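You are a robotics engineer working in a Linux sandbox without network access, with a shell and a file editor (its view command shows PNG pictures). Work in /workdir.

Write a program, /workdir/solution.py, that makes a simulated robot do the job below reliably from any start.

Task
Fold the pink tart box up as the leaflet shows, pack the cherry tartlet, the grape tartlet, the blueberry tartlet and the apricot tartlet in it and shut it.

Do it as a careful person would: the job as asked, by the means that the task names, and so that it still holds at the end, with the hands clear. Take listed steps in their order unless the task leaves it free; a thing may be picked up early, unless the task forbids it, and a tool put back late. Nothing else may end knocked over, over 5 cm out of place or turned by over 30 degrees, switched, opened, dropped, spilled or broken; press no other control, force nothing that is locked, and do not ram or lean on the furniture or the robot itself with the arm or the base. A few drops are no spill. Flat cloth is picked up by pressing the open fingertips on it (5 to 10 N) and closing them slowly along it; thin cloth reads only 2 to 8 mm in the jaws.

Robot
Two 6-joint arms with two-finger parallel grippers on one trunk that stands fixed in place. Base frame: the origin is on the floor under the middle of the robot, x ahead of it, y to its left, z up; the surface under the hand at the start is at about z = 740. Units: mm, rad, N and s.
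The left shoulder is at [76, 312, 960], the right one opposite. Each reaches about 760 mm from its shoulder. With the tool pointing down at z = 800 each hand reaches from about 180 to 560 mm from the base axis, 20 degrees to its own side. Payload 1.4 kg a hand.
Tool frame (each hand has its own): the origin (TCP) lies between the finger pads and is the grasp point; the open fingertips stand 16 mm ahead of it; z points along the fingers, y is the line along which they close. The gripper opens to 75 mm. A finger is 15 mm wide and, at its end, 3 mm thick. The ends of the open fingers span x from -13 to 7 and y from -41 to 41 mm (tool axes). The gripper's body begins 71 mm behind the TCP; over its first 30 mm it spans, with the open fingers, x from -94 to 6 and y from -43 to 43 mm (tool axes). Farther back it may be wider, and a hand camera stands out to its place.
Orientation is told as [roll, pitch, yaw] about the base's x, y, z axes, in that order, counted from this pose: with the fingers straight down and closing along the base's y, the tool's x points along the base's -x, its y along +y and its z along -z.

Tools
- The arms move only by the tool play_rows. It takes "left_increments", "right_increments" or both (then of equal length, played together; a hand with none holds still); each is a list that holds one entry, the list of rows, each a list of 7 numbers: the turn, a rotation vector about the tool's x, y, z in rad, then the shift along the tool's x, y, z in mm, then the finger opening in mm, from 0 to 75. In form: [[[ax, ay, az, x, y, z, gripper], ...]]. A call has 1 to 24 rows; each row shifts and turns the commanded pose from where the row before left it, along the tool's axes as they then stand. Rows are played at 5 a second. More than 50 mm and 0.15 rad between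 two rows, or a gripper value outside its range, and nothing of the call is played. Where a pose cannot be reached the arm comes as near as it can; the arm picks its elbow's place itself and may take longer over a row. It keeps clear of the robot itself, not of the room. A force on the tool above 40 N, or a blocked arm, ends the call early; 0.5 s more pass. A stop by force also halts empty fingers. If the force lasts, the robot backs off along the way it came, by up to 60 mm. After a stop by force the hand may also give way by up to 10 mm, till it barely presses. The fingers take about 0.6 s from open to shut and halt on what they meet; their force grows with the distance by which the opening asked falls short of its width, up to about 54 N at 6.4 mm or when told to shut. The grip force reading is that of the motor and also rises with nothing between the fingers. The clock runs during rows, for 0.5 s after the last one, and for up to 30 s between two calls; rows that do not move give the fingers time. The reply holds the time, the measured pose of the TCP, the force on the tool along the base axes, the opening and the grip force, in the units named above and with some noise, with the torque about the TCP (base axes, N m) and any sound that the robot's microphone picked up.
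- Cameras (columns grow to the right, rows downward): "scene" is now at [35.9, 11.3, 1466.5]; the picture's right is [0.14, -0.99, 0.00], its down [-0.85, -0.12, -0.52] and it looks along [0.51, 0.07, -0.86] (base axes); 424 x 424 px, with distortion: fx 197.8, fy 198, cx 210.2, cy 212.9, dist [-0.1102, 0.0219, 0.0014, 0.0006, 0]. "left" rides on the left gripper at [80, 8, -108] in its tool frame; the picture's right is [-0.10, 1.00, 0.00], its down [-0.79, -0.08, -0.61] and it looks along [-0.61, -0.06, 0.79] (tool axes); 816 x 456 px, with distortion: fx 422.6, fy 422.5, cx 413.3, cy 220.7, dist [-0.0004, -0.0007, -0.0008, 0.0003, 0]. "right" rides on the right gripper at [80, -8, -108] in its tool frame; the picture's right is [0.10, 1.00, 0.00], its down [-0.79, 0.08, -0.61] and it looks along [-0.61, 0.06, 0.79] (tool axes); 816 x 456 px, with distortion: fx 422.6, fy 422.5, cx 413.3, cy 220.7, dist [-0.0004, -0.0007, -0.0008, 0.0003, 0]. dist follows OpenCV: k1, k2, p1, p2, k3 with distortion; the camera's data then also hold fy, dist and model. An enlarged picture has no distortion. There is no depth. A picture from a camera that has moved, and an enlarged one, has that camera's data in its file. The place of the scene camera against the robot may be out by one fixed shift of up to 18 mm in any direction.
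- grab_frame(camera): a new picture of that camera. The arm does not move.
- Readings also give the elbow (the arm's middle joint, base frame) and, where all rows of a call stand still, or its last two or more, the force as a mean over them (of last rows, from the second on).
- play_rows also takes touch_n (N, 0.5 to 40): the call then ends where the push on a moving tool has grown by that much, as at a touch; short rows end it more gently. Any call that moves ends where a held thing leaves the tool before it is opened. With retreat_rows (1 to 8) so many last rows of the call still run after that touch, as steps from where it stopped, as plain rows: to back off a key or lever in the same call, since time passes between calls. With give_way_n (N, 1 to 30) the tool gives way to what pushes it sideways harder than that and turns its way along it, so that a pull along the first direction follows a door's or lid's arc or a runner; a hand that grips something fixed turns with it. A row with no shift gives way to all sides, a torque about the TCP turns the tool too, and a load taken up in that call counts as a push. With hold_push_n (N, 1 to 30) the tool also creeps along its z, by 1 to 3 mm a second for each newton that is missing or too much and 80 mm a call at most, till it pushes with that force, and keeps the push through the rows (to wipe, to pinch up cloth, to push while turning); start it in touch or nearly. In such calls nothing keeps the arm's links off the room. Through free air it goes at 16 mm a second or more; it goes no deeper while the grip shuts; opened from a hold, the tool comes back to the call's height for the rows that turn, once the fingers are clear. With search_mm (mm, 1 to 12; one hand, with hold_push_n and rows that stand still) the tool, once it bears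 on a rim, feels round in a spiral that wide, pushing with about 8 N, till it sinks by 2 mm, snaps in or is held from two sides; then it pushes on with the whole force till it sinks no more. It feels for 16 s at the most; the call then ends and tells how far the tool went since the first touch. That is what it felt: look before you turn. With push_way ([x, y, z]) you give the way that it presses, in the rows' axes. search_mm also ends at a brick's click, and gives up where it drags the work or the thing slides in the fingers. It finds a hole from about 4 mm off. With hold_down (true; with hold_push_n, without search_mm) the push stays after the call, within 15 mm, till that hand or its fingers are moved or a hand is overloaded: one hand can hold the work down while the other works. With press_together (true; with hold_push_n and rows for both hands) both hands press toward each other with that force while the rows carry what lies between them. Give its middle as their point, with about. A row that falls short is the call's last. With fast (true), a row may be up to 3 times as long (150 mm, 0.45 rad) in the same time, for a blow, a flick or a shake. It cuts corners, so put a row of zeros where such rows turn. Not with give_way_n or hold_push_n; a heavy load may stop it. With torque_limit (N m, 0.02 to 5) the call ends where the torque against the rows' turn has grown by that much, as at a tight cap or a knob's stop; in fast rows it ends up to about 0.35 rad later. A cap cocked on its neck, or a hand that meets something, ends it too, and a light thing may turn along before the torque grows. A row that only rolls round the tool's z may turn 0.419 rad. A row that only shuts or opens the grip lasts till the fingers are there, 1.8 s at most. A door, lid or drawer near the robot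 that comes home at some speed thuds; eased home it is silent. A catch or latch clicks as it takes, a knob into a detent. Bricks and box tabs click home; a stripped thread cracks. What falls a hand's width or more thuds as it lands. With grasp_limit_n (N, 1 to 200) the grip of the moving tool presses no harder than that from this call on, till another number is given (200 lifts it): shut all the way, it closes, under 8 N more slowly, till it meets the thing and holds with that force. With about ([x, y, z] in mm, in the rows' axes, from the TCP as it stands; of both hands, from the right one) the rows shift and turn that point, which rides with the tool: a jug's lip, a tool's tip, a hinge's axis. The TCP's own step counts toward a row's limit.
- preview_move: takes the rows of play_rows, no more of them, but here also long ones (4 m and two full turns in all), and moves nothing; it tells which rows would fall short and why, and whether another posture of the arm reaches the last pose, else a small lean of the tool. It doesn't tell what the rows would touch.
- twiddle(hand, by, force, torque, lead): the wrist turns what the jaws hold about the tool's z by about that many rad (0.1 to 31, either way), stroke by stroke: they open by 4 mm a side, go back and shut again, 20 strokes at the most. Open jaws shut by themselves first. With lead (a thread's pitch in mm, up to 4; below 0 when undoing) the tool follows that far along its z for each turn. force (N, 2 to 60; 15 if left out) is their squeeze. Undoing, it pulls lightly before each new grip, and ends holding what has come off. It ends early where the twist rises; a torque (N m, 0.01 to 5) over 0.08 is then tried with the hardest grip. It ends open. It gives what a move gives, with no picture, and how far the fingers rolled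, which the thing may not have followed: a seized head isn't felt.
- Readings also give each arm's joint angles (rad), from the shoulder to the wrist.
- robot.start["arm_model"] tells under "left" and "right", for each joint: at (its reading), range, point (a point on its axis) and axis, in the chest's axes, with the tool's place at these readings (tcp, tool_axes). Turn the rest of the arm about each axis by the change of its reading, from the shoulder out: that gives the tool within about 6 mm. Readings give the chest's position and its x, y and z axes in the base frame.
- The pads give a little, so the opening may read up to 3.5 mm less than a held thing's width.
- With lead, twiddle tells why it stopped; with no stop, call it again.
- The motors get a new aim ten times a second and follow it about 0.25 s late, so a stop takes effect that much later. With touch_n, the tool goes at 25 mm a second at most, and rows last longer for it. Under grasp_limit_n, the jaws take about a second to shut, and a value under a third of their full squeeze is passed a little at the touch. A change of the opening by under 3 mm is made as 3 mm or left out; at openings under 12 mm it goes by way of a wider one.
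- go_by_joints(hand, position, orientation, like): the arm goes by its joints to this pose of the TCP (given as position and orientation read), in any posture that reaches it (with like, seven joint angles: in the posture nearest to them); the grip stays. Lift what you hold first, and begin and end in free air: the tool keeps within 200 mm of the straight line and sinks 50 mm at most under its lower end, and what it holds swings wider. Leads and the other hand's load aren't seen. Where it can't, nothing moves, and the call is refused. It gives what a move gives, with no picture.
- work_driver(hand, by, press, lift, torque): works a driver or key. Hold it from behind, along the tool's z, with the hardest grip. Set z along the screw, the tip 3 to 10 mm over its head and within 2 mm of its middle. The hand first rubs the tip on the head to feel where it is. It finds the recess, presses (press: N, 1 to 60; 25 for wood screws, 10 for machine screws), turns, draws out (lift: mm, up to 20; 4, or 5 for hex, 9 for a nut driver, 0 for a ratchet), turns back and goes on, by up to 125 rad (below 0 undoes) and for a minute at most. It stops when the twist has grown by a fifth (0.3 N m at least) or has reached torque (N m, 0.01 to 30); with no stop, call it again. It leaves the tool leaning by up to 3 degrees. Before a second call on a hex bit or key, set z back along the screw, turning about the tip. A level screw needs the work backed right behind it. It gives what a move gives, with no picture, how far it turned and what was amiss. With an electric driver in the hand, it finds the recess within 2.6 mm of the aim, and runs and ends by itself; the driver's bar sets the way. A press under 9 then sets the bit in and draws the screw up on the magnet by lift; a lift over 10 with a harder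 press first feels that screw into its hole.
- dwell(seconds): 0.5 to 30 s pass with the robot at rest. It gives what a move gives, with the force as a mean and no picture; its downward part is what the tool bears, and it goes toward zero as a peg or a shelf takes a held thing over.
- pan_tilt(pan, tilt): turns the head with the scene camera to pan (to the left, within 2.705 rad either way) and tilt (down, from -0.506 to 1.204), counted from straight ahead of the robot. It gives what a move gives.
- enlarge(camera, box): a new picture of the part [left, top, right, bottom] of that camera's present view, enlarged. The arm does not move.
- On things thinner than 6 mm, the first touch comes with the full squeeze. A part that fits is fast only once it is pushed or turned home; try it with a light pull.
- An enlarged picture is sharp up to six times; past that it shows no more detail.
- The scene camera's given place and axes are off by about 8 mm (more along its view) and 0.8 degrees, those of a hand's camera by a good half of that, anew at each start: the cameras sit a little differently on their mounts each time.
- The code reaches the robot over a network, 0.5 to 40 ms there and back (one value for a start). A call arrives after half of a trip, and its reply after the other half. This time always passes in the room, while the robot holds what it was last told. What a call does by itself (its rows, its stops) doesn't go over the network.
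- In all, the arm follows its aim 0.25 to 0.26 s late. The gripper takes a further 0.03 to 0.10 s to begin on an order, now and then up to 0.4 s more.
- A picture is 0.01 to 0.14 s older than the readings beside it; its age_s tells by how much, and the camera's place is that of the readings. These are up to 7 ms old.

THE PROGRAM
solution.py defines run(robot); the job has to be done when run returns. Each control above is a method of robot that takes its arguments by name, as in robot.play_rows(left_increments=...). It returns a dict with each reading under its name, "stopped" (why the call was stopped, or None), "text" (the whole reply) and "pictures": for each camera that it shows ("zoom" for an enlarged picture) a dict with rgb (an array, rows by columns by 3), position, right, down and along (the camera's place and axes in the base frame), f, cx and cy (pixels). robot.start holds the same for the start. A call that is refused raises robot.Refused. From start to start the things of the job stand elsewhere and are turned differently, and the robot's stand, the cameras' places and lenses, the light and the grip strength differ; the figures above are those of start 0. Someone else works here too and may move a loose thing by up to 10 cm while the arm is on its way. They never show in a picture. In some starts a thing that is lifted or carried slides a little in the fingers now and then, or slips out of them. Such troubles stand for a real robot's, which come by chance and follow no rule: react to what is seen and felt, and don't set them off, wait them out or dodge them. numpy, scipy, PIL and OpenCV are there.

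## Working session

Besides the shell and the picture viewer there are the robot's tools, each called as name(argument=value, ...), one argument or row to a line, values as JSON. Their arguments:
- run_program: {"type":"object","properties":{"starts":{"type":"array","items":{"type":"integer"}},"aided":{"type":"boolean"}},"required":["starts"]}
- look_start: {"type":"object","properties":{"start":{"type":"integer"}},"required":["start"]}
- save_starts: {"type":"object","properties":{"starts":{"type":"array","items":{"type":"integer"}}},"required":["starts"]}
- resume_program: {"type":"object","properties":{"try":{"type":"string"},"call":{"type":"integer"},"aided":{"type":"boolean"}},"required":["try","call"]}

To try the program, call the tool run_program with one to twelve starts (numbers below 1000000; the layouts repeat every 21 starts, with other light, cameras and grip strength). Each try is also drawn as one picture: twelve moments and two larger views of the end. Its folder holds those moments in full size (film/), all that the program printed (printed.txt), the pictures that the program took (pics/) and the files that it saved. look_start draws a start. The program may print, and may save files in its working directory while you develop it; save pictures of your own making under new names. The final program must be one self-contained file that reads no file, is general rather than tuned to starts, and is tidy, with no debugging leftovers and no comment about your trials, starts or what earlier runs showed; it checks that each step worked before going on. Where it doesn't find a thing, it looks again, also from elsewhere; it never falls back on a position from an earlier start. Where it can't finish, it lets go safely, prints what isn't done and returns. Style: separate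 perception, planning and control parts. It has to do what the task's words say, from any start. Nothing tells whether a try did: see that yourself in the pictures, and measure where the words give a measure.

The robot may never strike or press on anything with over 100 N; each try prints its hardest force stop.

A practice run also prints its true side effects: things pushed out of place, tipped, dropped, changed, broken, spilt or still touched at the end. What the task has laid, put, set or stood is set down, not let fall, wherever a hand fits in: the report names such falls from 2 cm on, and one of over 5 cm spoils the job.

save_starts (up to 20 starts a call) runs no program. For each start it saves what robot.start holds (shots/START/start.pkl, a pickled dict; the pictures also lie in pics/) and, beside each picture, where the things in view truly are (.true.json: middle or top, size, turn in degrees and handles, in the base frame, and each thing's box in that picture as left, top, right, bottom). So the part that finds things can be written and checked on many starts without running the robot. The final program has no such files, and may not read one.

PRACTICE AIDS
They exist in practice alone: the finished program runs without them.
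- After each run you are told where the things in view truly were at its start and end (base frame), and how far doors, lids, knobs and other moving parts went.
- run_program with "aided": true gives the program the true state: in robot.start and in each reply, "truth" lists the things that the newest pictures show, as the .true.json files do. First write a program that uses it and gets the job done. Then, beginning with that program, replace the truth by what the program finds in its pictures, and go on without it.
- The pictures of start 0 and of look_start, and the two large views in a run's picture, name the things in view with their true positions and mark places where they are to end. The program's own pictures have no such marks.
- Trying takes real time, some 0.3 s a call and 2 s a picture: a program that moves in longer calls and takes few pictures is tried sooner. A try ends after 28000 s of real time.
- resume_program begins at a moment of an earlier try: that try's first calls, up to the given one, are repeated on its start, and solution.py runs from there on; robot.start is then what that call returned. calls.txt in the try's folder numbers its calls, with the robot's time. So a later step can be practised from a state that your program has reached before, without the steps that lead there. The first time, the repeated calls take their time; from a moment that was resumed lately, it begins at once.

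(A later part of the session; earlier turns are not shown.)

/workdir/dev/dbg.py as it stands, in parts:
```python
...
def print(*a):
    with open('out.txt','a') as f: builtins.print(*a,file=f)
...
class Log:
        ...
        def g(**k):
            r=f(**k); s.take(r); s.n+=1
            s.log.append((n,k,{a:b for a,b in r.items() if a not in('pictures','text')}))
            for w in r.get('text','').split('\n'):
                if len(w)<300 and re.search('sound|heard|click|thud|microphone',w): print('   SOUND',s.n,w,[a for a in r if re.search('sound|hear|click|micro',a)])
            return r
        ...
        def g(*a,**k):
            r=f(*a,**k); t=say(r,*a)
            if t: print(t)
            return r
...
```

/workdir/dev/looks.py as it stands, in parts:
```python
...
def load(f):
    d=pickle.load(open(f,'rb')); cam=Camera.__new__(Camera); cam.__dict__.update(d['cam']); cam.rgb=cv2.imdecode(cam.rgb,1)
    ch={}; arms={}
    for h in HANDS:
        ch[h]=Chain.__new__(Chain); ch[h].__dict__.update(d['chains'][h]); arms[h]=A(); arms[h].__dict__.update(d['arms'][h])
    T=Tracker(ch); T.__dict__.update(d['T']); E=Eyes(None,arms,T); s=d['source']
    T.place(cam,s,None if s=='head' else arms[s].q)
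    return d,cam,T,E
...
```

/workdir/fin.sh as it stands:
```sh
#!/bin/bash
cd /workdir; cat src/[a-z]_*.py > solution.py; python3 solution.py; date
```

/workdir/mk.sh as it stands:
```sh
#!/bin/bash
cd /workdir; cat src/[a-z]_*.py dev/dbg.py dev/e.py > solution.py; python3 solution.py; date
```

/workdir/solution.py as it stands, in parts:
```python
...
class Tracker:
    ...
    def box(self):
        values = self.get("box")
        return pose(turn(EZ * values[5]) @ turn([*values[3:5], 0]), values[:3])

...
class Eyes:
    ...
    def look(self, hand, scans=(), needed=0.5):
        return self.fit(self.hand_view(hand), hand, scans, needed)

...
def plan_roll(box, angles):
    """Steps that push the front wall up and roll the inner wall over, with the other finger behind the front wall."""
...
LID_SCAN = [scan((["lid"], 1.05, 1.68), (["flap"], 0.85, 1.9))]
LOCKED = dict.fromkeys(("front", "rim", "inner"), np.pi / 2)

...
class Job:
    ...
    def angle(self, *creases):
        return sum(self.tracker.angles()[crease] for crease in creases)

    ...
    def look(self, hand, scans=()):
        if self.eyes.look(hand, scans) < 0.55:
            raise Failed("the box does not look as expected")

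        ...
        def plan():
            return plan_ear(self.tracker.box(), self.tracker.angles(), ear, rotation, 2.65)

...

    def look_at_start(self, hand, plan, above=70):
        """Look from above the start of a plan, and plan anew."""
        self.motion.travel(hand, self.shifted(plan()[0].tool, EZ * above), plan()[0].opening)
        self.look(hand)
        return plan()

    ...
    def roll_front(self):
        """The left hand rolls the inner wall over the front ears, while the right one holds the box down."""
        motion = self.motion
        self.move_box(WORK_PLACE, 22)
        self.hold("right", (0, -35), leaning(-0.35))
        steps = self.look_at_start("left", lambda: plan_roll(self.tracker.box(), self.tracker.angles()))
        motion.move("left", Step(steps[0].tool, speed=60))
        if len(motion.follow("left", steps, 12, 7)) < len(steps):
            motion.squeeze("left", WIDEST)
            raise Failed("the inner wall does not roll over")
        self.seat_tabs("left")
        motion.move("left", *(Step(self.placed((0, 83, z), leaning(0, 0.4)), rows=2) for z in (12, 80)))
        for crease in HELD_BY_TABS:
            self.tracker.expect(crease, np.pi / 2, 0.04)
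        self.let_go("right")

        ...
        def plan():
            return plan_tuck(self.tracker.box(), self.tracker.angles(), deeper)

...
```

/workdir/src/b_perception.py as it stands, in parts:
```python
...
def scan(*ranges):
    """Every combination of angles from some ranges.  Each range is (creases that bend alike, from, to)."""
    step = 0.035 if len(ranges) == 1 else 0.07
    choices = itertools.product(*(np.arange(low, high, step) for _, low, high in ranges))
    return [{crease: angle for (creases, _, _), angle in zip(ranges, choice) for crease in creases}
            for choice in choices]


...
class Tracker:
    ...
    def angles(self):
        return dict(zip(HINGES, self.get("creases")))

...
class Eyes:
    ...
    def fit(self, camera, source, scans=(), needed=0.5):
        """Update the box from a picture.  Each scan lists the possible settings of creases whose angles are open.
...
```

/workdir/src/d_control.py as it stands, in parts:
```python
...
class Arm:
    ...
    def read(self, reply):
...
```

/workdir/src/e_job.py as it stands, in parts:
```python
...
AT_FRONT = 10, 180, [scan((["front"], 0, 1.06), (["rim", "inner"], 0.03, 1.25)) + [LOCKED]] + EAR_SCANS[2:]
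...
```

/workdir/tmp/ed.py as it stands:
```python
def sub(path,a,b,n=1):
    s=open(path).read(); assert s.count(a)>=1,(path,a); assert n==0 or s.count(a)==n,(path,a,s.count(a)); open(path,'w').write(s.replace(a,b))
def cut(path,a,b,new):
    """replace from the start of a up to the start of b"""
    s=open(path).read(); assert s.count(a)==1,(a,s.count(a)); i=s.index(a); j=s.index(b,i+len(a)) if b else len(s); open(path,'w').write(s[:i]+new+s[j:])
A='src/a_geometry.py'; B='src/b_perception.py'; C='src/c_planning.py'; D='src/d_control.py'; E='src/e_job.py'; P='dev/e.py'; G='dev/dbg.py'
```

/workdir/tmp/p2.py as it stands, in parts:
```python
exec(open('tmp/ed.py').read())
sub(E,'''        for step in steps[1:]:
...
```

```bash
cd /workdir && for s in 234 235 236; do echo "== $s"; awk '/== CP.*raise the front wall/{p=1} p{print}' runs/111_start$s/out.txt | grep -v SOUND | cut -c1-150 | sed -n 8,62p | head -$([ $s = 236 ] && echo 55 || echo 26); done; diff -r src bak/src_109
```

```text
== 234
#259 roll_front l[-1 122 80][-1 138 50] e[-1 -2 0] F[3 -1 -3] g35/0 | front=68 
#260 roll_front l[-1 96 86][-1 113 56] e[-1 -2 2] F[-5 4 2] g35/0 | FS=85 FFE=89 front=85 rim=3 
#261 roll_front l[1 89 78][1 107 48] e[1 3 -6] F[-5 4 3] g35/0 | front=90 
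#262 roll_front l[6 82 74][4 108 35] e[5 9 -8] F[-5 7 4] g47/0 | NFE=94 FFE=94 rim=11 inner=8 
#263 roll_front l[3 78 74][2 104 35] e[3 5 -7] F[6 3 -1] g47/0 | NFE=104 FFE=106 front=92 rim=14 inner=10 
#264 roll_front l[3 77 75][3 102 36] e[3 4 -7] F[8 4 -3] g47/0 | NFE=106 FFE=107 
#265 roll_front l[0 74 80][0 99 40] e[0 1 -2] F[2 5 -3] g47/0 | rim=15 inner=11 
#266 roll_front l[-6 61 85][-5 91 44] e[-5 -4 7] F[-3 7 2] g51/0 | NFE=107 rim=26 inner=13 
#267 roll_front l[-5 61 83][-5 91 42] e[-5 -4 5] F[-5 6 6] g51/1 | rim=29 
#268 roll_front l[-6 60 82][-5 90 41] e[-6 -5 4] F[-6 4 5] g51/1 | 
#269 roll_front l[-4 61 81][-4 92 40] e[-4 -3 3] F[-1 1 5] g51/1 | NFE=105 FFE=106 
#270 roll_front l[-2 56 72][-2 93 32] e[-2 0 -0] F[-7 5 6] g54/1 | NFE=102 FFE=103 rim=44 
#271 roll_front l[-0 53 61][-0 92 29] e[-0 1 -3] F[-1 -0 3] g50/2 | NFE=99 FFE=99 rim=64 
#272 roll_front l[-0 53 61][-1 96 35] e[-1 4 3] F[-1 0 4] g50/1 | inner=15 
#273 roll_front l[-1 53 53][-1 97 35] e[-1 4 3] F[-6 6 6] g48/1 | NS=87 FS=87 FFE=98 rim=76 
#274 roll_front l[-1 52 50][-1 94 39] e[-1 3 6] F[-5 7 9] g43/0 | NS=88 FS=88 NFE=98 rim=81 inner=17 
#275 roll_front l[2 49 34][2 89 26] e[2 -1 -3] F[-5 7 5] g41/1 | NS=90 FS=90 NFE=93 FFE=93 front=91 rim=98 inner=23 
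#276 roll_front l[1 50 29][1 87 26] e[1 -3 -1] F[-5 8 5] g38/1 | inner=31 
#277 roll_front l[1 55 26][1 87 25] e[1 -2 4] F[-5 6 4] g33/3 | NFE=92 FFE=92 inner=41 
#279 press_again r[-1 -36 2] e[-1 -1 -1] F[-3 1 20] g0/41 | NFE=91 FFE=90 inner=45 
#280 roll_front l[2 58 25][2 88 24] e[2 -2 10] F[-6 7 6] g30/2 | 
#280 roll_front l[2 58 25][2 88 24] e[2 -2 10] F[-6 7 6] g30/2 | 
#281 roll_front l[2 58 18][2 88 18] e[2 -2 4] F[-2 4 7] g30/2 | inner=51 
squeeze 12 23.9 13.5 rim=97 inner=60 
squeeze 22 23.4 17.1 NFE=90 FFE=90 inner=61 
squeeze 35 21.2 31.2 NS=89 FS=89 rim=89 inner=72 
== 235
#253 roll_front l[-2 95 82][-2 112 51] e[-2 -3 -2] F[-6 3 2] g35/0 | FFE=89 front=86 rim=2 
#254 roll_front l[-0 89 77][-1 107 47] e[-1 3 -7] F[-6 5 3] g35/0 | NFE=90 FFE=90 front=90 
#255 roll_front l[1 87 78][-0 105 48] e[0 1 -5] F[-2 3 -1] g35/0 | rim=5 inner=3 
#256 roll_front l[1 74 89][2 98 49] e[2 0 7] F[-4 6 4] g47/0 | NFE=92 FFE=91 rim=13 inner=10 
#257 roll_front l[2 72 87][3 96 47] e[2 -2 5] F[-6 6 5] g47/1 | NFE=94 rim=15 inner=12 
#258 roll_front l[2 63 82][2 93 41] e[2 -2 4] F[-5 5 5] g51/1 | NFE=96 FFE=93 rim=29 
#259 roll_front l[2 54 73][2 91 34] e[2 -1 1] F[-5 4 5] g54/1 | FFE=96 rim=47 
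#260 roll_front l[2 52 65][3 91 32] e[3 -1 0] F[2 0 3] g51/2 | FS=84 FFE=98 rim=61 
#261 roll_front l[2 50 57][2 94 31] e[2 1 -1] F[1 0 2] g51/1 | FS=86 rim=74 
#262 roll_front l[1 55 49][1 98 31] e[1 6 -2] F[-3 3 3] g47/1 | NS=89 FS=90 NFE=91 FFE=91 front=86 rim=91 
#263 roll_front l[1 52 45][1 95 33] e[1 3 2] F[-4 5 4] g44/1 | NS=90 FS=90 NFE=94 FFE=94 front=89 rim=94 
#264 roll_front l[1 52 43][1 93 36] e[1 2 6] F[-3 6 5] g41/0 | NFE=93 FFE=92 rim=97 inner=14 
#265 roll_front l[1 53 37][1 90 34] e[1 -0 7] F[-3 7 6] g37/0 | inner=23 
#266 roll_front l[-1 51 29][-1 88 26] e[-1 -2 -1] F[-1 2 8] g37/2 | inner=34 
#267 roll_front l[-0 54 19][-0 89 17] e[-0 -1 -3] F[-4 6 3] g36/1 | NFE=91 FFE=90 inner=46 
#268 roll_front l[0 58 16][0 89 16] e[0 -2 2] F[-5 9 4] g31/2 | inner=52 
squeeze 12 24.1 12.0 NFE=90 FFE=90 inner=62 
squeeze 22 22.1 17.9 NS=89 FS=89 front=90 rim=88 inner=73 
squeeze 35 9.9 14.8 rim=68 inner=110 
squeeze 5 9.5 7.4 rim=73 inner=107 
#273 seat_tabs l[-1 80 3][-1 90 4] e[-1 0 -5] F[2 -3 19] g10/5 | rim=80 inner=100 
#274 seat_tabs l[-0 80 5][-1 90 6] e[1 -0 2] F[0 1 11] g10/4 | 
squeeze 0 29.6 0.1 
#276 roll_front l[1 68 74][1 98 74] e[1 -0 -6] F[-0 0 -2] g30/0 | inner=99 
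#277 let_go r[4 -27 81] e[4 4 3] F[0 -1 -2] g0/40 | (404,-204,2)y-1 
  look#280 h 0.99 273 err(-1,3,1) front=90/90 rim=90/80! inner=90/99! FBE=-4/-3 NBE=-8/-8 score
== 236
#271 roll_front l[-4 95 83][-4 112 52] e[-4 -3 -1] F[-4 3 3] g35/0 | FFE=89 front=86 rim=2 
#272 roll_front l[1 88 78][1 106 48] e[1 3 -6] F[-5 4 2] g35/0 | (398,-192,1)y0 NFE=90 front=90 rim=4 inner=3 
#273 roll_front l[2 82 75][0 108 36] e[1 9 -6] F[-6 8 4] g47/0 | FFE=90 rim=12 inner=8 
#274 roll_front l[2 79 77][1 104 38] e[2 6 -5] F[-4 9 4] g47/0 | NFE=94 FFE=93 rim=15 inner=11 
#275 roll_front l[2 78 77][2 103 38] e[2 5 -5] F[-0 8 -1] g47/0 | NFE=101 FFE=98 
#276 roll_front l[0 59 82][2 89 42] e[1 -6 4] F[-5 8 2] g50/0 | NFE=107 FFE=102 rim=34 inner=12 
#277 roll_front l[1 59 81][1 90 41] e[1 -5 4] F[1 1 5] g51/0 | NFE=105 FFE=100 
#278 roll_front l[1 54 77][1 90 37] e[1 -2 5] F[-6 5 5] g54/0 | NFE=101 FFE=97 rim=44 
#279 roll_front l[1 51 65][1 90 32] e[1 -2 0] F[0 1 1] g51/1 | NFE=97 FFE=96 rim=62 
#280 roll_front l[1 49 58][-0 93 32] e[0 0 -0] F[0 -0 1] g51/1 | FS=87 NFE=91 FFE=97 rim=74 
#281 roll_front l[0 51 53][0 94 35] e[0 2 3] F[-3 4 4] g47/1 | FS=88 NFE=90 FFE=95 front=88 rim=83 inner=11 
#282 roll_front l[0 50 45][-0 93 32] e[0 1 1] F[-4 5 3] g44/1 | FS=91 front=90 rim=94 
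#283 roll_front l[-0 52 42][-0 92 35] e[-0 1 5] F[-3 7 5] g40/0 | FFE=92 front=89 rim=98 inner=14 
#284 roll_front l[-0 53 36][-0 90 33] e[-0 -0 6] F[-3 7 5] g37/1 | inner=25 
Trying to lock the front wall: the inner wall does not roll over.
#286 get_clear l[-7 40 94][-7 115 91] e[2 -4 0] F[1 -1 -2] g75/0 | FS=86 NFE=89 FFE=87 front=52 rim=51 inner=9 
#288 get_clear r[3 -33 83][3 -15 90] e[4 10 3] F[-0 0 -2] g20/0 | (398,-193,2)y0 
  look#292 h 0.95 336 err(7,0,0) front=50/52 rim=41/51! inner=23/9! FBE=-6/-6 NBE=-18/-18 score
#294 hold r[-1 -34 4] e[-1 1 1] F[-0 -1 23] g0/46 | (398,-193,1)y0 
  look#296 l 0.82 47c err(7,-0,0) rim=46/51 inner=19/9!
#297 roll_front l[-4 129 86][-4 146 55] e[-4 1 -1] F[0 1 2] g35/0 | 
#298 roll_front l[-3 128 87][-3 145 56] e[-3 -1 -0] F[0 1 3] g35/0 | 
#299 roll_front l[-2 108 74][-3 124 43] e[-2 1 -2] F[-4 4 3] g35/0 | front=53 
#300 roll_front l[2 94 83][3 114 44] e[3 -3 5] F[-4 4 2] g44/0 | front=60 
#301 roll_front l[1 84 81][1 107 39] e[1 -1 3] F[-4 4 4] g48/1 | front=66 rim=55 
#302 roll_front l[2 74 80][3 99 36] e[2 -2 3] F[-5 4 3] g51/0 | front=74 rim=53 
#303 roll_front l[1 65 77][1 95 30] e[1 -1 1] F[-5 4 3] g56/1 | front=78 rim=58 
#304 roll_front l[1 61 71][1 93 29] e[1 -1 -2] F[0 1 -2] g52/0 | FFE=89 front=83 rim=62 
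#305 roll_front l[-1 56 69][-1 92 31] e[-1 -0 -2] F[1 2 -2] g52/0 | front=85 rim=65 inner=10 
#306 roll_front l[-2 51 65][-2 91 32] e[-2 -1 -0] F[-0 2 -1] g52/0 | FFE=91 front=87 rim=69 inner=11 
#307 roll_front l[-2 51 56][-3 93 31] e[-3 1 -1] F[1 1 -0] g49/1 | FS=87 NFE=90 FFE=94 front=88 rim=78 inner=14 
#308 roll_front l[-2 50 52][-2 93 34] e[-2 1 2] F[-5 5 3] g46/1 | FS=88 FFE=95 rim=83 inner=15 
#309 roll_front l[-3 50 43][-3 92 31] e[-3 1 -1] F[-5 6 4] g44/0 | FS=90 FFE=93 front=90 rim=93 inner=17 
#310 roll_front l[-2 53 38][-2 93 31] e[-2 2 2] F[-5 6 5] g41/1 | FFE=91 front=88 rim=97 inner=22 
#311 roll_front l[-0 51 34][-0 92 30] e[-0 -0 4] F[-5 6 4] g41/0 | inner=26 
#312 roll_front l[1 56 23][1 92 22] e[1 1 1] F[-4 4 5] g36/1 | inner=43 
#313 roll_front l[3 60 17][3 91 17] e[3 0 3] F[-5 7 4] g31/1 | FFE=90 inner=53 
squeeze 12 24.1 11.1 rim=96 inner=63 
squeeze 22 21.2 16.2 front=90 rim=84 inner=79 
squeeze 35 9.0 23.4 rim=70 inner=110 
squeeze 5 9.0 23.0 
squeeze 0 13.0 0.1 inner=109 
squeeze 12 9.3 7.7 FS=89 inner=110 
#320 seat_tabs l[0 82 5][0 91 5] e[-1 1 -4] F[-0 3 16] g10/9 | rim=78 inner=102 
#321 seat_tabs l[2 81 6][2 90 7] e[1 -1 2] F[-5 9 6] g10/8 | 
squeeze 0 15.7 0.1 
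#323 seat_tabs l[2 78 21][2 93 22] e[1 -3 0] F[1 -2 -2] g16/0 | front=90 inner=100 
squeeze 12 9.6 27.5 front=90 inner=102 
squeeze 5 9.6 27.1 
squeeze 0 12.5 0.1 front=90 inner=101 
squeeze 12 9.3 29.1 front=90 inner=102 
#328 seat_tabs l[0 81 17][0 91 17] e[-3 0 8] F[-6 6 25] g9/28 | 
#329 seat_tabs l[2 81 20][2 90 21] e[2 -1 4] F[2 -4 6] g9/28 | 
squeeze 0 16.2 0.4 front=90 inner=101 
#331 seat_tabs l[-7 79 14][-7 95 15] e[-2 -0 -6] F[1 -2 -2] g16/0 | 
diff -r src/c_planning.py bak/src_109/c_planning.py
229,230c229,230
<     stages = np.array([(0, 0, 62, 32), (66, 42, 62, 32), (80, 50, 58, 32), (88, 66, 47, 32), (89, 88, 31, 32),
<                        (88, 110, 16, 33), (88, 130, 5, 35), (89, 154, 0, 41)], float)
---
>     stages = np.array([(0, 0, 62, 32), (66, 42, 62, 32), (80, 50, 58, 32), (88, 66, 47, 32), (89, 88, 31, 33),
>                        (88, 110, 16, 36), (88, 130, 5, 40), (89, 154, 0, 41)], float)
diff -r src/e_job.py bak/src_109/e_job.py
431a432,437
>     def back_out(self, steps):
>         """Take the left hand back through steps and away from the front wall."""
>         self.motion.retrace("left", steps)
>         tool = self.motion.aim("left")
>         self.motion.move("left", Step(self.shifted(tool, vec(0, 50, 3))), Step(self.shifted(tool, vec(0, 50, 80))))
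> 
485,491c491,498
<         if len(motion.follow("left", steps, 12, 7)) < len(steps):
<             motion.squeeze("left", WIDEST)
<             raise Failed("the inner wall does not roll over")
<         self.seat_tabs("left")
<         motion.move("left", *(Step(self.placed((0, 83, z), leaning(0, 0.4)), rows=2) for z in (12, 80)))
<         for crease in HELD_BY_TABS:
<             self.tracker.expect(crease, np.pi / 2, 0.04)
---
>         reached = motion.follow("left", steps, 12, 7)
>         if len(reached) == len(steps):
>             self.seat_tabs("left")
>             motion.move("left", *(Step(self.placed((0, 83, z), leaning(0, 0.4)), rows=2) for z in (12, 80)))
>             for crease in HELD_BY_TABS:
>                 self.tracker.expect(crease, np.pi / 2, 0.04)
>         else:
>             self.back_out(steps[len(reached) // 2:len(reached) + 1])
```

```bash
cd /workdir && cat dev/looks.py dev/lk.sh | head -60; grep -n "    def fit" -A32 src/b_perception.py | sed -n 1,110p; ls runs/111_start237/look0[23]*.pkl runs/111_start236/look0[23]*.pkl | awk -F/ '{printf "%s/%s ",$2,$3}'; grep "look#.* l " runs/111_start237/out.txt | tail -4
```

```text
"""offline access to the saved looks"""
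import sys,runpy,pickle,glob,time,numpy as np,cv2,re
src=''.join(open(f).read() for f in sorted(glob.glob('/workdir/src/[a-z]_*.py')))
exec(compile(src,'src','exec'))
np.set_printoptions(precision=2,suppress=True,linewidth=200)
class A: pass
def load(f):
    d=pickle.load(open(f,'rb')); cam=Camera.__new__(Camera); cam.__dict__.update(d['cam']); cam.rgb=cv2.imdecode(cam.rgb,1)
    ch={}; arms={}
    for h in HANDS:
        ch[h]=Chain.__new__(Chain); ch[h].__dict__.update(d['chains'][h]); arms[h]=A(); arms[h].__dict__.update(d['arms'][h])
    T=Tracker(ch); T.__dict__.update(d['T']); E=Eyes(None,arms,T); s=d['source']
    T.place(cam,s,None if s=='head' else arms[s].q)
    return d,cam,T,E
def sheet(ims,cols,sc,out='a'):
    o=[]
    for t,im in ims:
        w,h=int(816*sc),int(456*sc); k=min(w/im.shape[1],h/im.shape[0]); im=cv2.resize(im,None,fx=k,fy=k,interpolation=cv2.INTER_AREA)
        p=np.zeros((h,w,3),np.uint8); p[:im.shape[0],:im.shape[1]]=(im if im.ndim==3 else im[...,None])[:h,:w]
        cv2.putText(p,t,(3,12),0,0.42,(255,255,0),1); o.append(p)
    while len(o)%cols: o.append(o[0]*0)
    cv2.imwrite(f'/workdir/tmp/{out}.png',np.vstack([np.hstack(o[i:i+cols]) for i in range(0,len(o),cols)])[...,::-1])
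#!/bin/bash
# doubtful looks, troubles and checkpoints
for d in "$@"; do echo "### $d"; awk '/^== CP/{sub(/ \|.*/,""); printf "\n%s:",$0; next} /^  look/{ if ($0~/!/ || $3<0.8) {sub(/^  look/,""); sub(/ score/,""); printf " [%s]",$0}; next} /^#|^squeeze|^  (held|over|down|set|grasp|tarts)|SOUND|^slope/{next} {printf "\n   %s",$0}' $d/out.txt | cut -c1-${W:-700}; echo; done
634:    def fit(self, camera, source, scans=(), needed=0.5):
635-        """Update the box from a picture.  Each scan lists the possible settings of creases whose angles are open.
636-
637-        Returns the share of the edges in view that fit; where that is less than needed, nothing is changed.
638-        """
639-        tracker, q = self.tracker, None if source == "head" else self.arms[source].q
640-        before, blocked, outcomes = (tracker.x, tracker.cov), self.robot_mask(camera, source), []
641-        for coarse in (False, True):
642-            for pink in pinkness(camera.rgb):
643-                tracker.x, tracker.cov = (values.copy() for values in before)
644-                fitting, seen = tracker.explain(camera, source, q, pink, blocked, scans, coarse)
645-                outcomes.append((2 * fitting - seen - 10 * coarse, fitting, seen, (tracker.x, tracker.cov)))
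646-            _, fitting, seen, after = max(outcomes, key=lambda outcome: outcome[0])
647-            if fitting >= 0.88 * seen:
648-                break
649-        tracker.x, tracker.cov = after if fitting > needed * seen + 4 else before
650-        tracker.place(camera, source, q)
651-        return fitting / seen if seen >= 25 else float(source != "head")
652-
653-    def look(self, hand, scans=(), needed=0.5):
654-        return self.fit(self.hand_view(hand), hand, scans, needed)
655-
656-    def look_from_head(self, along, radius, scans=()):
657-        """Look at what lies within a radius of a point on the box's long axis."""
658-        return self.fit(self.zoom(apply(self.tracker.box(), (0, along, 20)), radius), "head", scans)
659-
660-    def see_tartlets(self, source, middle, span, with_box=False):
661-        camera = self.zoom(middle, span) if source == "head" else self.hand_view(source)
662-        if with_box:
663-            self.fit(camera, source)
664-        return find_tartlets(camera, self.robot_mask(camera, source), middle, span)
665-
666-    def check_mount(self, hand):
111_start236/look0209.pkl 111_start236/look0229.pkl 111_start236/look0237.pkl 111_start236/look0262.pkl 111_start236/look0266.pkl 111_start236/look0292.pkl 111_start236/look0296.pkl 111_start236/look0345.pkl 111_start236/look0347.pkl 111_start236/look0357.pkl 111_start237/look0210.pkl 111_start237/look0230.pkl 111_start237/look0237.pkl 111_start237/look0262.pkl 111_start237/look0266.pkl 111_start237/look0286.pkl 111_start237/look0290.pkl 111_start237/look0301.pkl 111_start237/look0305.pkl 111_start237/look0316.pkl 111_start237/look0320.pkl 111_start237/look0353.pkl 111_start237/look0355.pkl 111_start237/look0365.pkl   look#266 l 0.94 101 err(4,-1,-0) 
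  look#290 l 0.61 43c err(3,-1,-0) rim=71/34! inner=70/1!
  look#305 l 0.66 47c err(5,-8,-0) front=50/57! rim=70/31! inner=70/0!
  look#320 l 0.99 69 err(3,-1,-0) 
```

```bash
cd /workdir && cat > tmp/rs.py <<'EOF'
exec(open('/workdir/dev/looks.py').read())
K=('front','rim','inner')
new=[[{**a,'inner':i} for i in (0.05,0.4,0.75,1.1) for a in scan((['front'],0.7,1.1),(['rim'],0,1.25))]]
one=[scan((['front'],0.7,1.1),(['rim'],0,1.25))]
for f in ['237/look0290','237/look0305','237/look0320','236/look0296','236/look0266','237/look0266']+['238/'+g.split('/')[-1][:-4] for g in sorted(glob.glob('runs/111_start238/look02[7-9]*.pkl'))]:
    d,cam,T,E=load(f'runs/111_start{f}.pkl')
    if d['source']!='left': continue
    o=f+' true '+str([round(d['truth'][k]) for k in K])+' prior '+str([round(np.degrees(T.angles()[k])) for k in K])
    for name,s in (('none',()),('new',new)):
        d,cam,T,E=load(f'runs/111_start{f}.pkl'); t=time.time(); r=E.fit(cam,'left',s)
        o+=f' | {name} {r:.2f} {[round(np.degrees(T.angles()[k])) for k in K]} {time.time()-t:.1f}s'
    print(o)
print('head')
hs=[[{**a,'inner':i} for i in (0.05,) for a in scan((['front'],0.7,1.06),(['rim'],0.1,1.0))]]
for f in ['237/look0286','237/look0301','237/look0316','236/look0292','238/look0274','237/look0262','236/look0262','236/look0345']:
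    d,cam,T,E=load(f'runs/111_start{f}.pkl')
    o=f+' true '+str([round(d['truth'][k]) for k in K])
    for name,s in (('old',AT_FRONT[2]),('new',[AT_FRONT[2][0]+hs[0]]+AT_FRONT[2][1:])):
        d,cam,T,E=load(f'runs/111_start{f}.pkl'); t=time.time(); r=E.fit(cam,'head',s)
        o+=f' | {name} {r:.2f} {[round(np.degrees(T.angles()[k])) for k in K]} {time.time()-t:.1f}s'
    print(o)
EOF
timeout 400 python3 tmp/rs.py; grep -n "def explain" -A42 src/b_perception.py
```

```text
237/look0290 true [59, 34, 1] prior [58, 70, 70] | none 0.61 [57, 71, 70] 0.2s | new 0.92 [56, 43, -5] 0.8s
237/look0305 true [57, 31, 0] prior [51, 70, 70] | none 0.66 [50, 70, 70] 0.2s | new 0.96 [56, 33, -2] 0.8s
237/look0320 true [52, 24, 1] prior [51, 23, 3] | none 0.99 [51, 24, 2] 0.0s | new 0.96 [52, 26, -2] 0.7s
236/look0296 true [52, 51, 9] prior [50, 41, 23] | none 0.82 [50, 46, 19] 0.3s | new 0.89 [52, 54, 13] 3.0s
236/look0266 true [49, 1, 1] prior [47, 7, -2] | none 0.89 [48, 4, -1] 0.1s | new 0.93 [49, -1, 2] 1.4s
237/look0266 true [49, 1, 1] prior [47, 3, 3] | none 0.94 [47, 2, 4] 0.1s | new 0.96 [49, 0, 2] 0.7s
238/look0288 true [50, 2, 1] prior [49, 3, 2] | none 0.92 [49, 3, 3] 0.1s | new 0.95 [50, -2, 5] 1.4s
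head
237/look0286 true [52, 34, 1] | old 0.90 [58, 70, 70] 0.8s | new 0.90 [58, 70, 70] 0.9s
237/look0301 true [52, 31, 0] | old 0.91 [51, 70, 70] 0.8s | new 0.91 [51, 70, 70] 0.9s
237/look0316 true [52, 24, 1] | old 0.89 [51, 23, 3] 0.8s | new 0.89 [51, 23, 3] 0.9s
236/look0292 true [52, 51, 9] | old 0.95 [50, 41, 23] 0.8s | new 0.95 [50, 41, 23] 0.9s
238/look0274 true [50, 3, 1] | old 0.97 [48, 6, 1] 1.6s | new 0.97 [48, 7, 0] 1.8s
237/look0262 true [49, 1, 1] | old 0.94 [47, 3, 3] 0.8s | new 0.94 [46, 5, 2] 0.9s
236/look0262 true [49, 1, 1] | old 0.98 [47, 7, -2] 0.8s | new 0.98 [47, 7, -2] 0.9s
236/look0345 true [90, 79, 100] | old 0.99 [90, 90, 90] 0.7s | new 0.99 [90, 90, 90] 0.9s
576:    def explain(self, camera, source, q, pink, blocked, scans, coarse):
577-        """Like see_box, but first the box is roughly aligned, if asked for, and each scan's best setting is taken."""
578-        unknown = [crease for scan in scans for crease in scan[0]]
579-        if coarse:
580-            self.align(camera, source, q, pink, blocked, ~moved_by(unknown))
581-        if scans:
582-            doubt = self.cov.copy()
583-            self.see_box(camera, source, q, pink, blocked, unknown)
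584-            self.cov = doubt
585-        for scan in scans:
586-            for crease, angle in self.choose(camera, pink, blocked, scan).items():
587-                self.expect(crease, angle, 0.25)
588-        return self.see_box(camera, source, q, pink, blocked)
589-
590-
591-class Eyes:
592-    """Takes the pictures and keeps the tracker up to date with them."""
593-
594-    def __init__(self, robot, arms, tracker):
595-        self.robot, self.arms, self.tracker = robot, arms, tracker
596-        self.wide, self.carrying = None, False
597-
598-    def turn_head(self, point):
599-        self.robot.pan_tilt(pan=float(np.arctan2(point[1], point[0])), tilt=1.05)
600-
601-    def find_box(self):
602-        """Look for the box all over the table.  Returns whether it was found."""
603-        self.wide, tracker = Camera(self.robot.grab_frame(camera="scene")["pictures"]["scene"]), self.tracker
604-        tracker.place(self.wide, "head")
605-        yaws = np.radians(np.arange(-180, 180, 4))
606-        place, score = find_box(self.wide, self.robot_mask(self.wide, "head"), (400, -150), tracker.angles(), yaws)
607-        if score > 0.45:
608-            tracker.reset(tracker.part["box"][[0, 1, 5]], place, [15, 15, 0.05])
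609-        return score > 0.45
610-
611-    def zoom(self, point, radius):
612-        """The head's enlarged view of what lies within a radius of a point."""
613-        half = max(36, radius * self.wide.focal[0] / ((point - self.wide.pose[:3, 3]) @ self.wide.pose[:3, 2]))
614-        middle = np.clip(self.wide.project(point), half, len(self.wide.rgb) - 1 - half)
615-        box = [int(v) for v in (*(middle - half), *(middle + half))]
616-        camera = Camera(self.robot.enlarge(camera="scene", box=box)["pictures"]["zoom"])
617-        self.tracker.place(camera, "head")
618-        return camera
```

```bash
cd /workdir && python3 - <<'EOF'
exec(open('tmp/ed.py').read())
sub(E,'''LOCKED = dict''','''ROLL_SCAN = [scan((["front"], 0.7, 1.1), (["rim"], 0, 1.25), (["inner"], 0, 1.25))]
LOCKED = dict''')
sub(E,'''    def look_at_start(self, hand, plan, above=70):''','''    def look_at_start(self, hand, plan, above=70, scans=()):''')
sub(E,'''plan()[0].opening)
        self.look(hand)
''','''plan()[0].opening)
        self.look(hand, scans)
''')
sub(E,'''        """The left hand rolls the inner wall over the front ears, while the right one holds the box down."""
''','''        """The left hand rolls the inner wall over the front ears, while the right one holds the box down.

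        Where that stalls, the jaws open wide first: a half-rolled wall would wedge between them.
        """
''')
sub(E,'''        steps = self.look_at_start("left", lambda: plan_roll(self.tracker.box(), self.tracker.angles()))
''','''        steps = self.look_at_start("left", lambda: plan_roll(self.tracker.box(), self.tracker.angles()),
                                   scans=ROLL_SCAN if self.angle("rim", "inner") > 0.4 else ())
''')
EOF
cat > tmp/rs2.py <<'EOF'
exec(open('/workdir/dev/looks.py').read())
K=('front','rim','inner')
for f in ['237/look0290','237/look0305','237/look0320','236/look0296','236/look0266']:
    d,cam,T,E=load(f'runs/111_start{f}.pkl'); t=time.time(); r=E.fit(cam,'left',ROLL_SCAN)
    print(f,[round(d['truth'][k]) for k in K],f'{r:.2f} {[round(np.degrees(T.angles()[k])) for k in K]} {time.time()-t:.1f}s')
m=[]
for f in glob.glob('runs/10[2-7]*/out.txt'):
    L=open(f).read().split('\n'); i=next((k for k,l in enumerate(L) if l.startswith('== CP') and 'raise the front wall' in l),None)
    g=i and re.search(r'rim=(-?\d+)/\S+ inner=(-?\d+)',L[i-1])
    if g: m.append(int(g[1])+int(g[2]))
print('believed rim+inner before a first roll',sorted(m))
EOF
timeout 300 python3 tmp/rs2.py; ./mk.sh; timeout 250 python3 dev/dry.py 5 2>&1 | tail -4; ./fin.sh; awk 'length>120' solution.py | wc -l; python3 -m pyflakes solution.py 2>&1 | head; grep -c "retrace" solution.py; cp solution.py bak/solution_112_final.py; cp -r src bak/src_112
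```

```text
237/look0290 [59, 34, 1] 0.68 [56, 5, 41] 6.7s
237/look0305 [57, 31, 0] 0.96 [56, 28, 4] 3.2s
237/look0320 [52, 24, 1] 0.96 [52, 26, -2] 3.0s
236/look0296 [52, 51, 9] 0.88 [52, 55, 16] 12.0s
236/look0266 [49, 1, 1] 0.93 [49, 2, -2] 6.0s
believed rim+inner before a first roll [4, 4, 5, 5, 5, 5, 5, 5, 5, 5, 5, 5, 5, 5, 5, 5, 5, 5, 5, 5, 6, 6, 6, 6, 6, 6, 6, 6, 6, 6, 6, 6, 6, 7, 7, 9]
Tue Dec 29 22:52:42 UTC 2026
  grasp apricot [ 0.48 -0.63 -0.77]
5 ok 680 s; lowest over y>0/35: carry_out/attempt/raise_sides/hold/travel 32/54 carry_out/attempt/raise_sides/hold 26/58 carry_out/attempt/raise_sides/let_go -57/-36 carry_out/attempt/raise_front 19/38 carry_out/attempt/lock_front/roll_front 38/43 carry_out/attempt/pack_all/pack/dmv/move_tartlet/g/take_tartlet/g/lower_to 16/16 carry_out/attempt/pack_all/pack/dmv/move_tartlet/dsd/g/set_down_tartlet/carry_tartlet 24/24 carry_out/attempt/shut/lower_lid/clamp_box 25/25 carry_out/attempt/shut/lower_lid/unclamp_box 13/13 
 margins carry_out/attempt/pack_all/move_box 0.13 carry_out/attempt/pack_all/move_box/leave_side 0.13 
 trunk carry_out/attempt/pack_all/move_box/grip_side/travel 122 carry_out/attempt/pack_all/move_box/travel 162 carry_out/attempt/pack_all/park/travel 114 carry_out/attempt/pack_all/pack/dmv/move_tartlet/g/take_tartlet/travel 138
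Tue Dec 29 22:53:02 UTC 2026
0
python3.13: No module named pyflakes
4
```

```bash
cd /workdir && python3 - <<'EOF'
exec(open('tmp/ed.py').read())
sub(E,'''ROLL_SCAN = [scan((["front"], 0.7, 1.1), (["rim"], 0, 1.25), (["inner"], 0, 1.25))]
''','''ROLL_SCAN = [[{**setting, "inner": inner} for inner in (0.05, 0.4, 0.75, 1.1)
              for setting in scan((["front"], 0.7, 1.1), (["rim"], 0, 1.25))]]
''')
EOF
timeout 300 python3 tmp/rs2.py | head -5; ./fin.sh; awk 'length>120' solution.py | wc -l; cp solution.py bak/solution_112_final.py; rm -r bak/src_112; cp -r src bak/src_112; diff bak/solution_106_final.py solution.py
```

```text
237/look0290 [59, 34, 1] 0.92 [56, 43, -5] 0.8s
237/look0305 [57, 31, 0] 0.96 [56, 33, -2] 0.8s
237/look0320 [52, 24, 1] 0.96 [52, 26, -2] 0.7s
236/look0296 [52, 51, 9] 0.89 [52, 54, 13] 3.0s
236/look0266 [49, 1, 1] 0.93 [49, -1, 2] 1.4s
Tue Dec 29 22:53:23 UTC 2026
0
1132,1133c1132,1133
<     stages = np.array([(0, 0, 62, 32), (66, 42, 62, 32), (80, 50, 58, 32), (88, 66, 47, 32), (89, 88, 31, 33),
<                        (88, 110, 16, 36), (88, 130, 5, 40), (89, 154, 0, 41)], float)
---
>     stages = np.array([(0, 0, 62, 32), (66, 42, 62, 32), (80, 50, 58, 32), (88, 66, 47, 32), (89, 88, 31, 32),
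>                        (88, 110, 16, 33), (88, 130, 5, 35), (89, 154, 0, 41)], float)
1608a1609,1610
> ROLL_SCAN = [[{**setting, "inner": inner} for inner in (0.05, 0.4, 0.75, 1.1)
>               for setting in scan((["front"], 0.7, 1.1), (["rim"], 0, 1.25))]]
2013c2015
<     def look_at_start(self, hand, plan, above=70):
---
>     def look_at_start(self, hand, plan, above=70, scans=()):
2016c2018
<         self.look(hand)
---
>         self.look(hand, scans)
2019,2024d2020
<     def back_out(self, steps):
<         """Take the left hand back through steps and away from the front wall."""
<         self.motion.retrace("left", steps)
<         tool = self.motion.aim("left")
<         self.motion.move("left", Step(self.shifted(tool, vec(0, 50, 3))), Step(self.shifted(tool, vec(0, 50, 80))))
< 
2072c2068,2071
<         """The left hand rolls the inner wall over the front ears, while the right one holds the box down."""
---
>         """The left hand rolls the inner wall over the front ears, while the right one holds the box down.
> 
>         Where that stalls, the jaws open wide first: a half-rolled wall would wedge between them.
>         """
2076c2075,2076
<         steps = self.look_at_start("left", lambda: plan_roll(self.tracker.box(), self.tracker.angles()))
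---
>         steps = self.look_at_start("left", lambda: plan_roll(self.tracker.box(), self.tracker.angles()),
>                                    scans=ROLL_SCAN if self.angle("rim", "inner") > 0.4 else ())
2078,2085c2078,2084
<         reached = motion.follow("left", steps, 12, 7)
<         if len(reached) == len(steps):
<             self.seat_tabs("left")
<             motion.move("left", *(Step(self.placed((0, 83, z), leaning(0, 0.4)), rows=2) for z in (12, 80)))
<             for crease in HELD_BY_TABS:
<                 self.tracker.expect(crease, np.pi / 2, 0.04)
<         else:
<             self.back_out(steps[len(reached) // 2:len(reached) + 1])
---
>         if len(motion.follow("left", steps, 12, 7)) < len(steps):
>             motion.squeeze("left", WIDEST)
>             raise Failed("the inner wall does not roll over")
>         self.seat_tabs("left")
>         motion.move("left", *(Step(self.placed((0, 83, z), leaning(0, 0.4)), rows=2) for z in (12, 80)))
>         for crease in HELD_BY_TABS:
>             self.tracker.expect(crease, np.pi / 2, 0.04)
```

run_program(
  starts=[246,247,248,249,250,251,252,253,254,255,256,260],
)

```text
start 246: the program ran to its end; ended at 1096 s after 689 calls; force stops 0; side effects: none; picture: runs/112_start246/film.png
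truly, at the start (base frame, mm): pink tart box middle [510.0, -192.0, 742.0], turned 180.0 degrees; cherry tartlet middle [494.0, 230.0, 762.0], turned 148.0 degrees; pink tart box inside top [510.0, -193.0, 743.0], turned 180.0 degrees; grape tartlet middle [421.0, 276.0, 762.0], turned 171.0 degrees; blueberry tartlet middle [440.0, 146.0, 762.0], turned -166.0 degrees; apricot tartlet middle [367.0, 192.0, 762.0], turned -143.0 degrees; pastry board middle [431.0, 211.0, 746.0], turned 148.0 degrees; pink tart box right front ear middle [404.0, -79.0, 741.0], turned to 0.0 degrees (shut 90.0, open 0.0); pink tart box right side middle [404.0, -191.0, 742.0], turned to -0.0 degrees (shut 90.0, open 0.0); pink tart box front wall middle [510.0, -80.0, 741.0], turned to 0.0 degrees (shut 90.0, open 0.0); pink tart box wall top middle [510.0, -52.0, 741.0], turned to -0.0 degrees (shut 90.0, open 0.0); pink tart box inner wall middle [510.0, -25.0, 741.0], turned to -0.0 degrees (shut 90.0, open 0.0); pink tart box right back ear middle [404.0, -302.0, 742.0], turned to -0.0 degrees (shut 90.0, open 0.0); pink tart box left front ear middle [616.0, -79.0, 741.0], turned to 0.0 degrees (shut 90.0, open 0.0); pink tart box back wall middle [510.0, -303.0, 742.0], turned to -0.0 degrees (shut 90.0, open 0.0); pink tart box left side middle [616.0, -192.0, 742.0], turned to -0.0 degrees (shut 90.0, open 0.0)
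truly, at the end (base frame, mm): pink tart box middle [368.0, -122.0, 741.0], turned 179.0 degrees; pink tart box inside top [368.0, -124.0, 743.0], turned 179.0 degrees; pink tart box right back ear middle [312.0, -204.0, 766.0], turned to 89.5 degrees (shut 90.0, open 0.0); pink tart box back wall middle [365.0, -210.0, 766.0], turned to 87.9 degrees (shut 90.0, open 0.0); pink tart box right lid wing middle [292.0, -124.0, 768.0], turned to 94.7 degrees (shut 90.0, open 0.0); pastry board middle [431.0, 211.0, 746.0], turned 148.0 degrees; pink tart box right side middle [286.0, -120.0, 766.0], turned to 90.2 degrees (shut 90.0, open 0.0); pink tart box lid middle [367.0, -129.0, 787.0], turned to 94.4 degrees (shut 90.0, open 0.0); pink tart box left lid wing middle [444.0, -128.0, 768.0], turned to 90.4 degrees (shut 90.0, open 0.0); pink tart box left side middle [449.0, -124.0, 766.0], turned to 89.6 degrees (shut 90.0, open 0.0); pink tart box right front ear middle [318.0, -37.0, 766.0], turned to 89.6 degrees (shut 90.0, open 0.0); pink tart box wall top middle [370.0, -39.0, 791.0], turned to 89.9 degrees (shut 90.0, open 0.0)
truly, parts that move: pink tart box right front ear turns from 90 (shut) to 0 (open) degrees: 0 at the start, -77.9 to 161.2 on the way, 89.6 at the end; pink tart box right side turns from 90 (shut) to 0 (open) degrees: -0 at the start, -0 to 160.7 on the way, 90.2 at the end; pink tart box front wall turns from 90 (shut) to 0 (open) degrees: 0 at the start, -0.2 to 91.2 on the way, 89.4 at the end; pink tart box wall top turns from 90 (shut) to 0 (open) degrees: -0 at the start, -0.2 to 98.2 on the way, 89.9 at the end; pink tart box inner wall turns from 90 (shut) to 0 (open) degrees: -0 at the start, -0 to 109.6 on the way, 89.2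 at the end; pink tart box right back ear turns from 90 (shut) to 0 (open) degrees: -0 at the start, -77.8 to 154.7 on the way, 89.5 at the end; pink tart box left front ear turns from 90 (shut) to 0 (open) degrees: 0 at the start, -27.2 to 152.9 on the way, 89.6 at the end; pink tart box back wall turns from 90 (shut) to 0 (open) degrees: -0 at the start, -0.6 to 90.5 on the way, 87.9 at the end
The box is folded, packed and shut.

start 247: the program ran to its end; ended at 1147 s after 716 calls; force stops 0; side effects: none; picture: runs/112_start247/film.png
truly, at the start (base frame, mm): pink tart box middle [510.0, -142.0, 742.0], turned 180.0 degrees; cherry tartlet middle [506.0, 201.0, 762.0], turned 99.0 degrees; pink tart box inside top [510.0, -143.0, 743.0], turned 180.0 degrees; grape tartlet middle [493.0, 286.0, 762.0], turned 122.0 degrees; blueberry tartlet middle [408.0, 186.0, 762.0], turned 145.0 degrees; apricot tartlet middle [394.0, 271.0, 762.0], turned 168.0 degrees; pink tart box right side middle [404.0, -141.0, 742.0], turned to -0.0 degrees (shut 90.0, open 0.0); pink tart box right front ear middle [404.0, -29.0, 741.0], turned to 0.0 degrees (shut 90.0, open 0.0); pastry board middle [450.0, 236.0, 746.0], turned 99.0 degrees; pink tart box right back ear middle [404.0, -252.0, 742.0], turned to -0.0 degrees (shut 90.0, open 0.0); pink tart box front wall middle [510.0, -30.0, 741.0], turned to 0.0 degrees (shut 90.0, open 0.0); pink tart box wall top middle [510.0, -2.0, 741.0], turned to -0.0 degrees (shut 90.0, open 0.0); pink tart box inner wall middle [510.0, 25.0, 741.0], turned to -0.0 degrees (shut 90.0, open 0.0); pink tart box back wall middle [510.0, -253.0, 742.0], turned to -0.0 degrees (shut 90.0, open 0.0);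 pink tart box right lid wing middle [414.0, -362.0, 741.0], turned to 0.0 degrees (shut 90.0, open 0.0); pink tart box left side middle [616.0, -142.0, 742.0], turned to -0.0 degrees (shut 90.0, open 0.0)
truly, at the end (base frame, mm): pink tart box middle [371.0, -132.0, 741.0], turned -180.0 degrees; pink tart box right back ear middle [318.0, -216.0, 766.0], turned to 89.5 degrees (shut 90.0, open 0.0); pink tart box back wall middle [372.0, -220.0, 766.0], turned to 87.7 degrees (shut 90.0, open 0.0); pink tart box right lid wing middle [294.0, -137.0, 768.0], turned to 89.4 degrees (shut 90.0, open 0.0); pastry board middle [450.0, 236.0, 746.0], turned 99.0 degrees; pink tart box right side middle [290.0, -132.0, 766.0], turned to 89.9 degrees (shut 90.0, open 0.0); pink tart box lid middle [372.0, -139.0, 787.0], turned to 94.6 degrees (shut 90.0, open 0.0); pink tart box left lid wing middle [448.0, -136.0, 768.0], turned to 90.9 degrees (shut 90.0, open 0.0); pink tart box left side middle [453.0, -132.0, 766.0], turned to 89.6 degrees (shut 90.0, open 0.0); pink tart box wall top middle [371.0, -49.0, 790.0], turned to 91.1 degrees (shut 90.0, open 0.0); pink tart box lid flap middle [371.0, -57.0, 764.0], turned to 85.2 degrees (shut 90.0, open 0.0); pink tart box inner wall middle [371.0, -52.0, 766.0], turned to 88.0 degrees (shut 90.0, open 0.0)
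truly, parts that move: pink tart box right side turns from 90 (shut) to 0 (open) degrees: -0 at the start, -0 to 161 on the way, 89.9 at the end; pink tart box right front ear turns from 90 (shut) to 0 (open) degrees: 0 at the start, -78.8 to 149.9 on the way, 89.6 at the end; pink tart box right back ear turns from 90 (shut) to 0 (open) degrees: -0 at the start, -78.7 to 151.9 on the way, 89.5 at the end; pink tart box front wall turns from 90 (shut) to 0 (open) degrees: 0 at the start, -0.9 to 90.8 on the way, 89.4 at the end; pink tart box wall top turns from 90 (shut) to 0 (open) degrees: -0 at the start, -0.2 to 98.4 on the way, 91.1 at the end; pink tart box inner wall turns from 90 (shut) to 0 (open) degrees: -0 at the start, -0 to 110.2 on the way, 88 at the end; pink tart box back wall turns from 90 (shut) to 0 (open) degrees: -0 at the start, -0.8 to 90.5 on the way, 87.7 at the end; pink tart box right lid wing turns from 90 (shut) to 0 (open) degrees: 0 at the start, 0 to 155.7 on the way, 89.4 at the end
The box is folded, packed and shut.

start 248: the program ran to its end; ended at 1078 s after 673 calls; force stops 0; side effects: none; picture: runs/112_start248/film.png
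truly, at the start (base frame, mm): pink tart box middle [460.0, -191.0, 742.0], turned 180.0 degrees; cherry tartlet middle [458.0, 164.0, 762.0], turned 94.0 degrees; pink tart box inside top [460.0, -193.0, 743.0], turned 180.0 degrees; grape tartlet middle [452.0, 249.0, 762.0], turned 117.0 degrees; blueberry tartlet middle [358.0, 157.0, 762.0], turned 140.0 degrees; apricot tartlet middle [352.0, 243.0, 762.0], turned 163.0 degrees; pink tart box right front ear middle [354.0, -79.0, 741.0], turned to 0.0 degrees (shut 90.0, open 0.0); pastry board middle [405.0, 203.0, 746.0], turned 94.0 degrees; pink tart box right side middle [354.0, -191.0, 742.0], turned to -0.0 degrees (shut 90.0, open 0.0); pink tart box front wall middle [460.0, -80.0, 741.0], turned to 0.0 degrees (shut 90.0, open 0.0); pink tart box wall top middle [460.0, -52.0, 741.0], turned to -0.0 degrees (shut 90.0, open 0.0); pink tart box inner wall middle [460.0, -25.0, 741.0], turned to -0.0 degrees (shut 90.0, open 0.0); pink tart box right back ear middle [354.0, -302.0, 742.0], turned to -0.0 degrees (shut 90.0, open 0.0); pink tart box left front ear middle [566.0, -79.0, 741.0], turned to 0.0 degrees (shut 90.0, open 0.0); pink tart box back wall middle [460.0, -303.0, 742.0], turned to -0.0 degrees (shut 90.0, open 0.0); pink tart box left side middle [566.0, -191.0, 742.0], turned to -0.0 degrees (shut 90.0, open 0.0)
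truly, at the end (base frame, mm): pink tart box middle [382.0, -122.0, 741.0], turned -180.0 degrees; pink tart box inside top [382.0, -123.0, 743.0], turned -180.0 degrees; pink tart box right back ear middle [328.0, -205.0, 766.0], turned to 89.5 degrees (shut 90.0, open 0.0); pink tart box back wall middle [382.0, -209.0, 766.0], turned to 87.9 degrees (shut 90.0, open 0.0); pastry board middle [405.0, 203.0, 746.0], turned 94.0 degrees; pink tart box right lid wing middle [305.0, -126.0, 768.0], turned to 91.7 degrees (shut 90.0, open 0.0); pink tart box right side middle [300.0, -122.0, 766.0], turned to 90.0 degrees (shut 90.0, open 0.0); pink tart box lid middle [382.0, -128.0, 787.0], turned to 94.4 degrees (shut 90.0, open 0.0); pink tart box left lid wing middle [459.0, -126.0, 768.0], turned to 90.3 degrees (shut 90.0, open 0.0); pink tart box left side middle [464.0, -121.0, 766.0], turned to 89.6 degrees (shut 90.0, open 0.0); pink tart box wall top middle [381.0, -38.0, 791.0], turned to 89.3 degrees (shut 90.0, open 0.0)
truly, parts that move: pink tart box right front ear turns from 90 (shut) to 0 (open) degrees: 0 at the start, -78 to 153.7 on the way, 89.6 at the end; pink tart box right side turns from 90 (shut) to 0 (open) degrees: -0 at the start, -0 to 160.9 on the way, 90 at the end; pink tart box front wall turns from 90 (shut) to 0 (open) degrees: 0 at the start, -0.3 to 91.2 on the way, 89.4 at the end; pink tart box wall top turns from 90 (shut) to 0 (open) degrees: -0 at the start, -0.2 to 98.4 on the way, 89.3 at the end; pink tart box inner wall turns from 90 (shut) to 0 (open) degrees: -0 at the start, -0 to 110.1 on the way, 89.8 at the end; pink tart box right back ear turns from 90 (shut) to 0 (open) degrees: -0 at the start, -77.9 to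 151.3 on the way, 89.5 at the end; pink tart box left front ear turns from 90 (shut) to 0 (open) degrees: 0 at the start, -23.7 to 164 on the way, 89.6 at the end; pink tart box back wall turns from 90 (shut) to 0 (open) degrees: -0 at the start, -0.8 to 90.5 on the way, 87.9 at the end
The box is folded, packed and shut.

start 249: the program ran to its end; ended at 1041 s after 641 calls; force stops 0; side effects: none; picture: runs/112_start249/film.png
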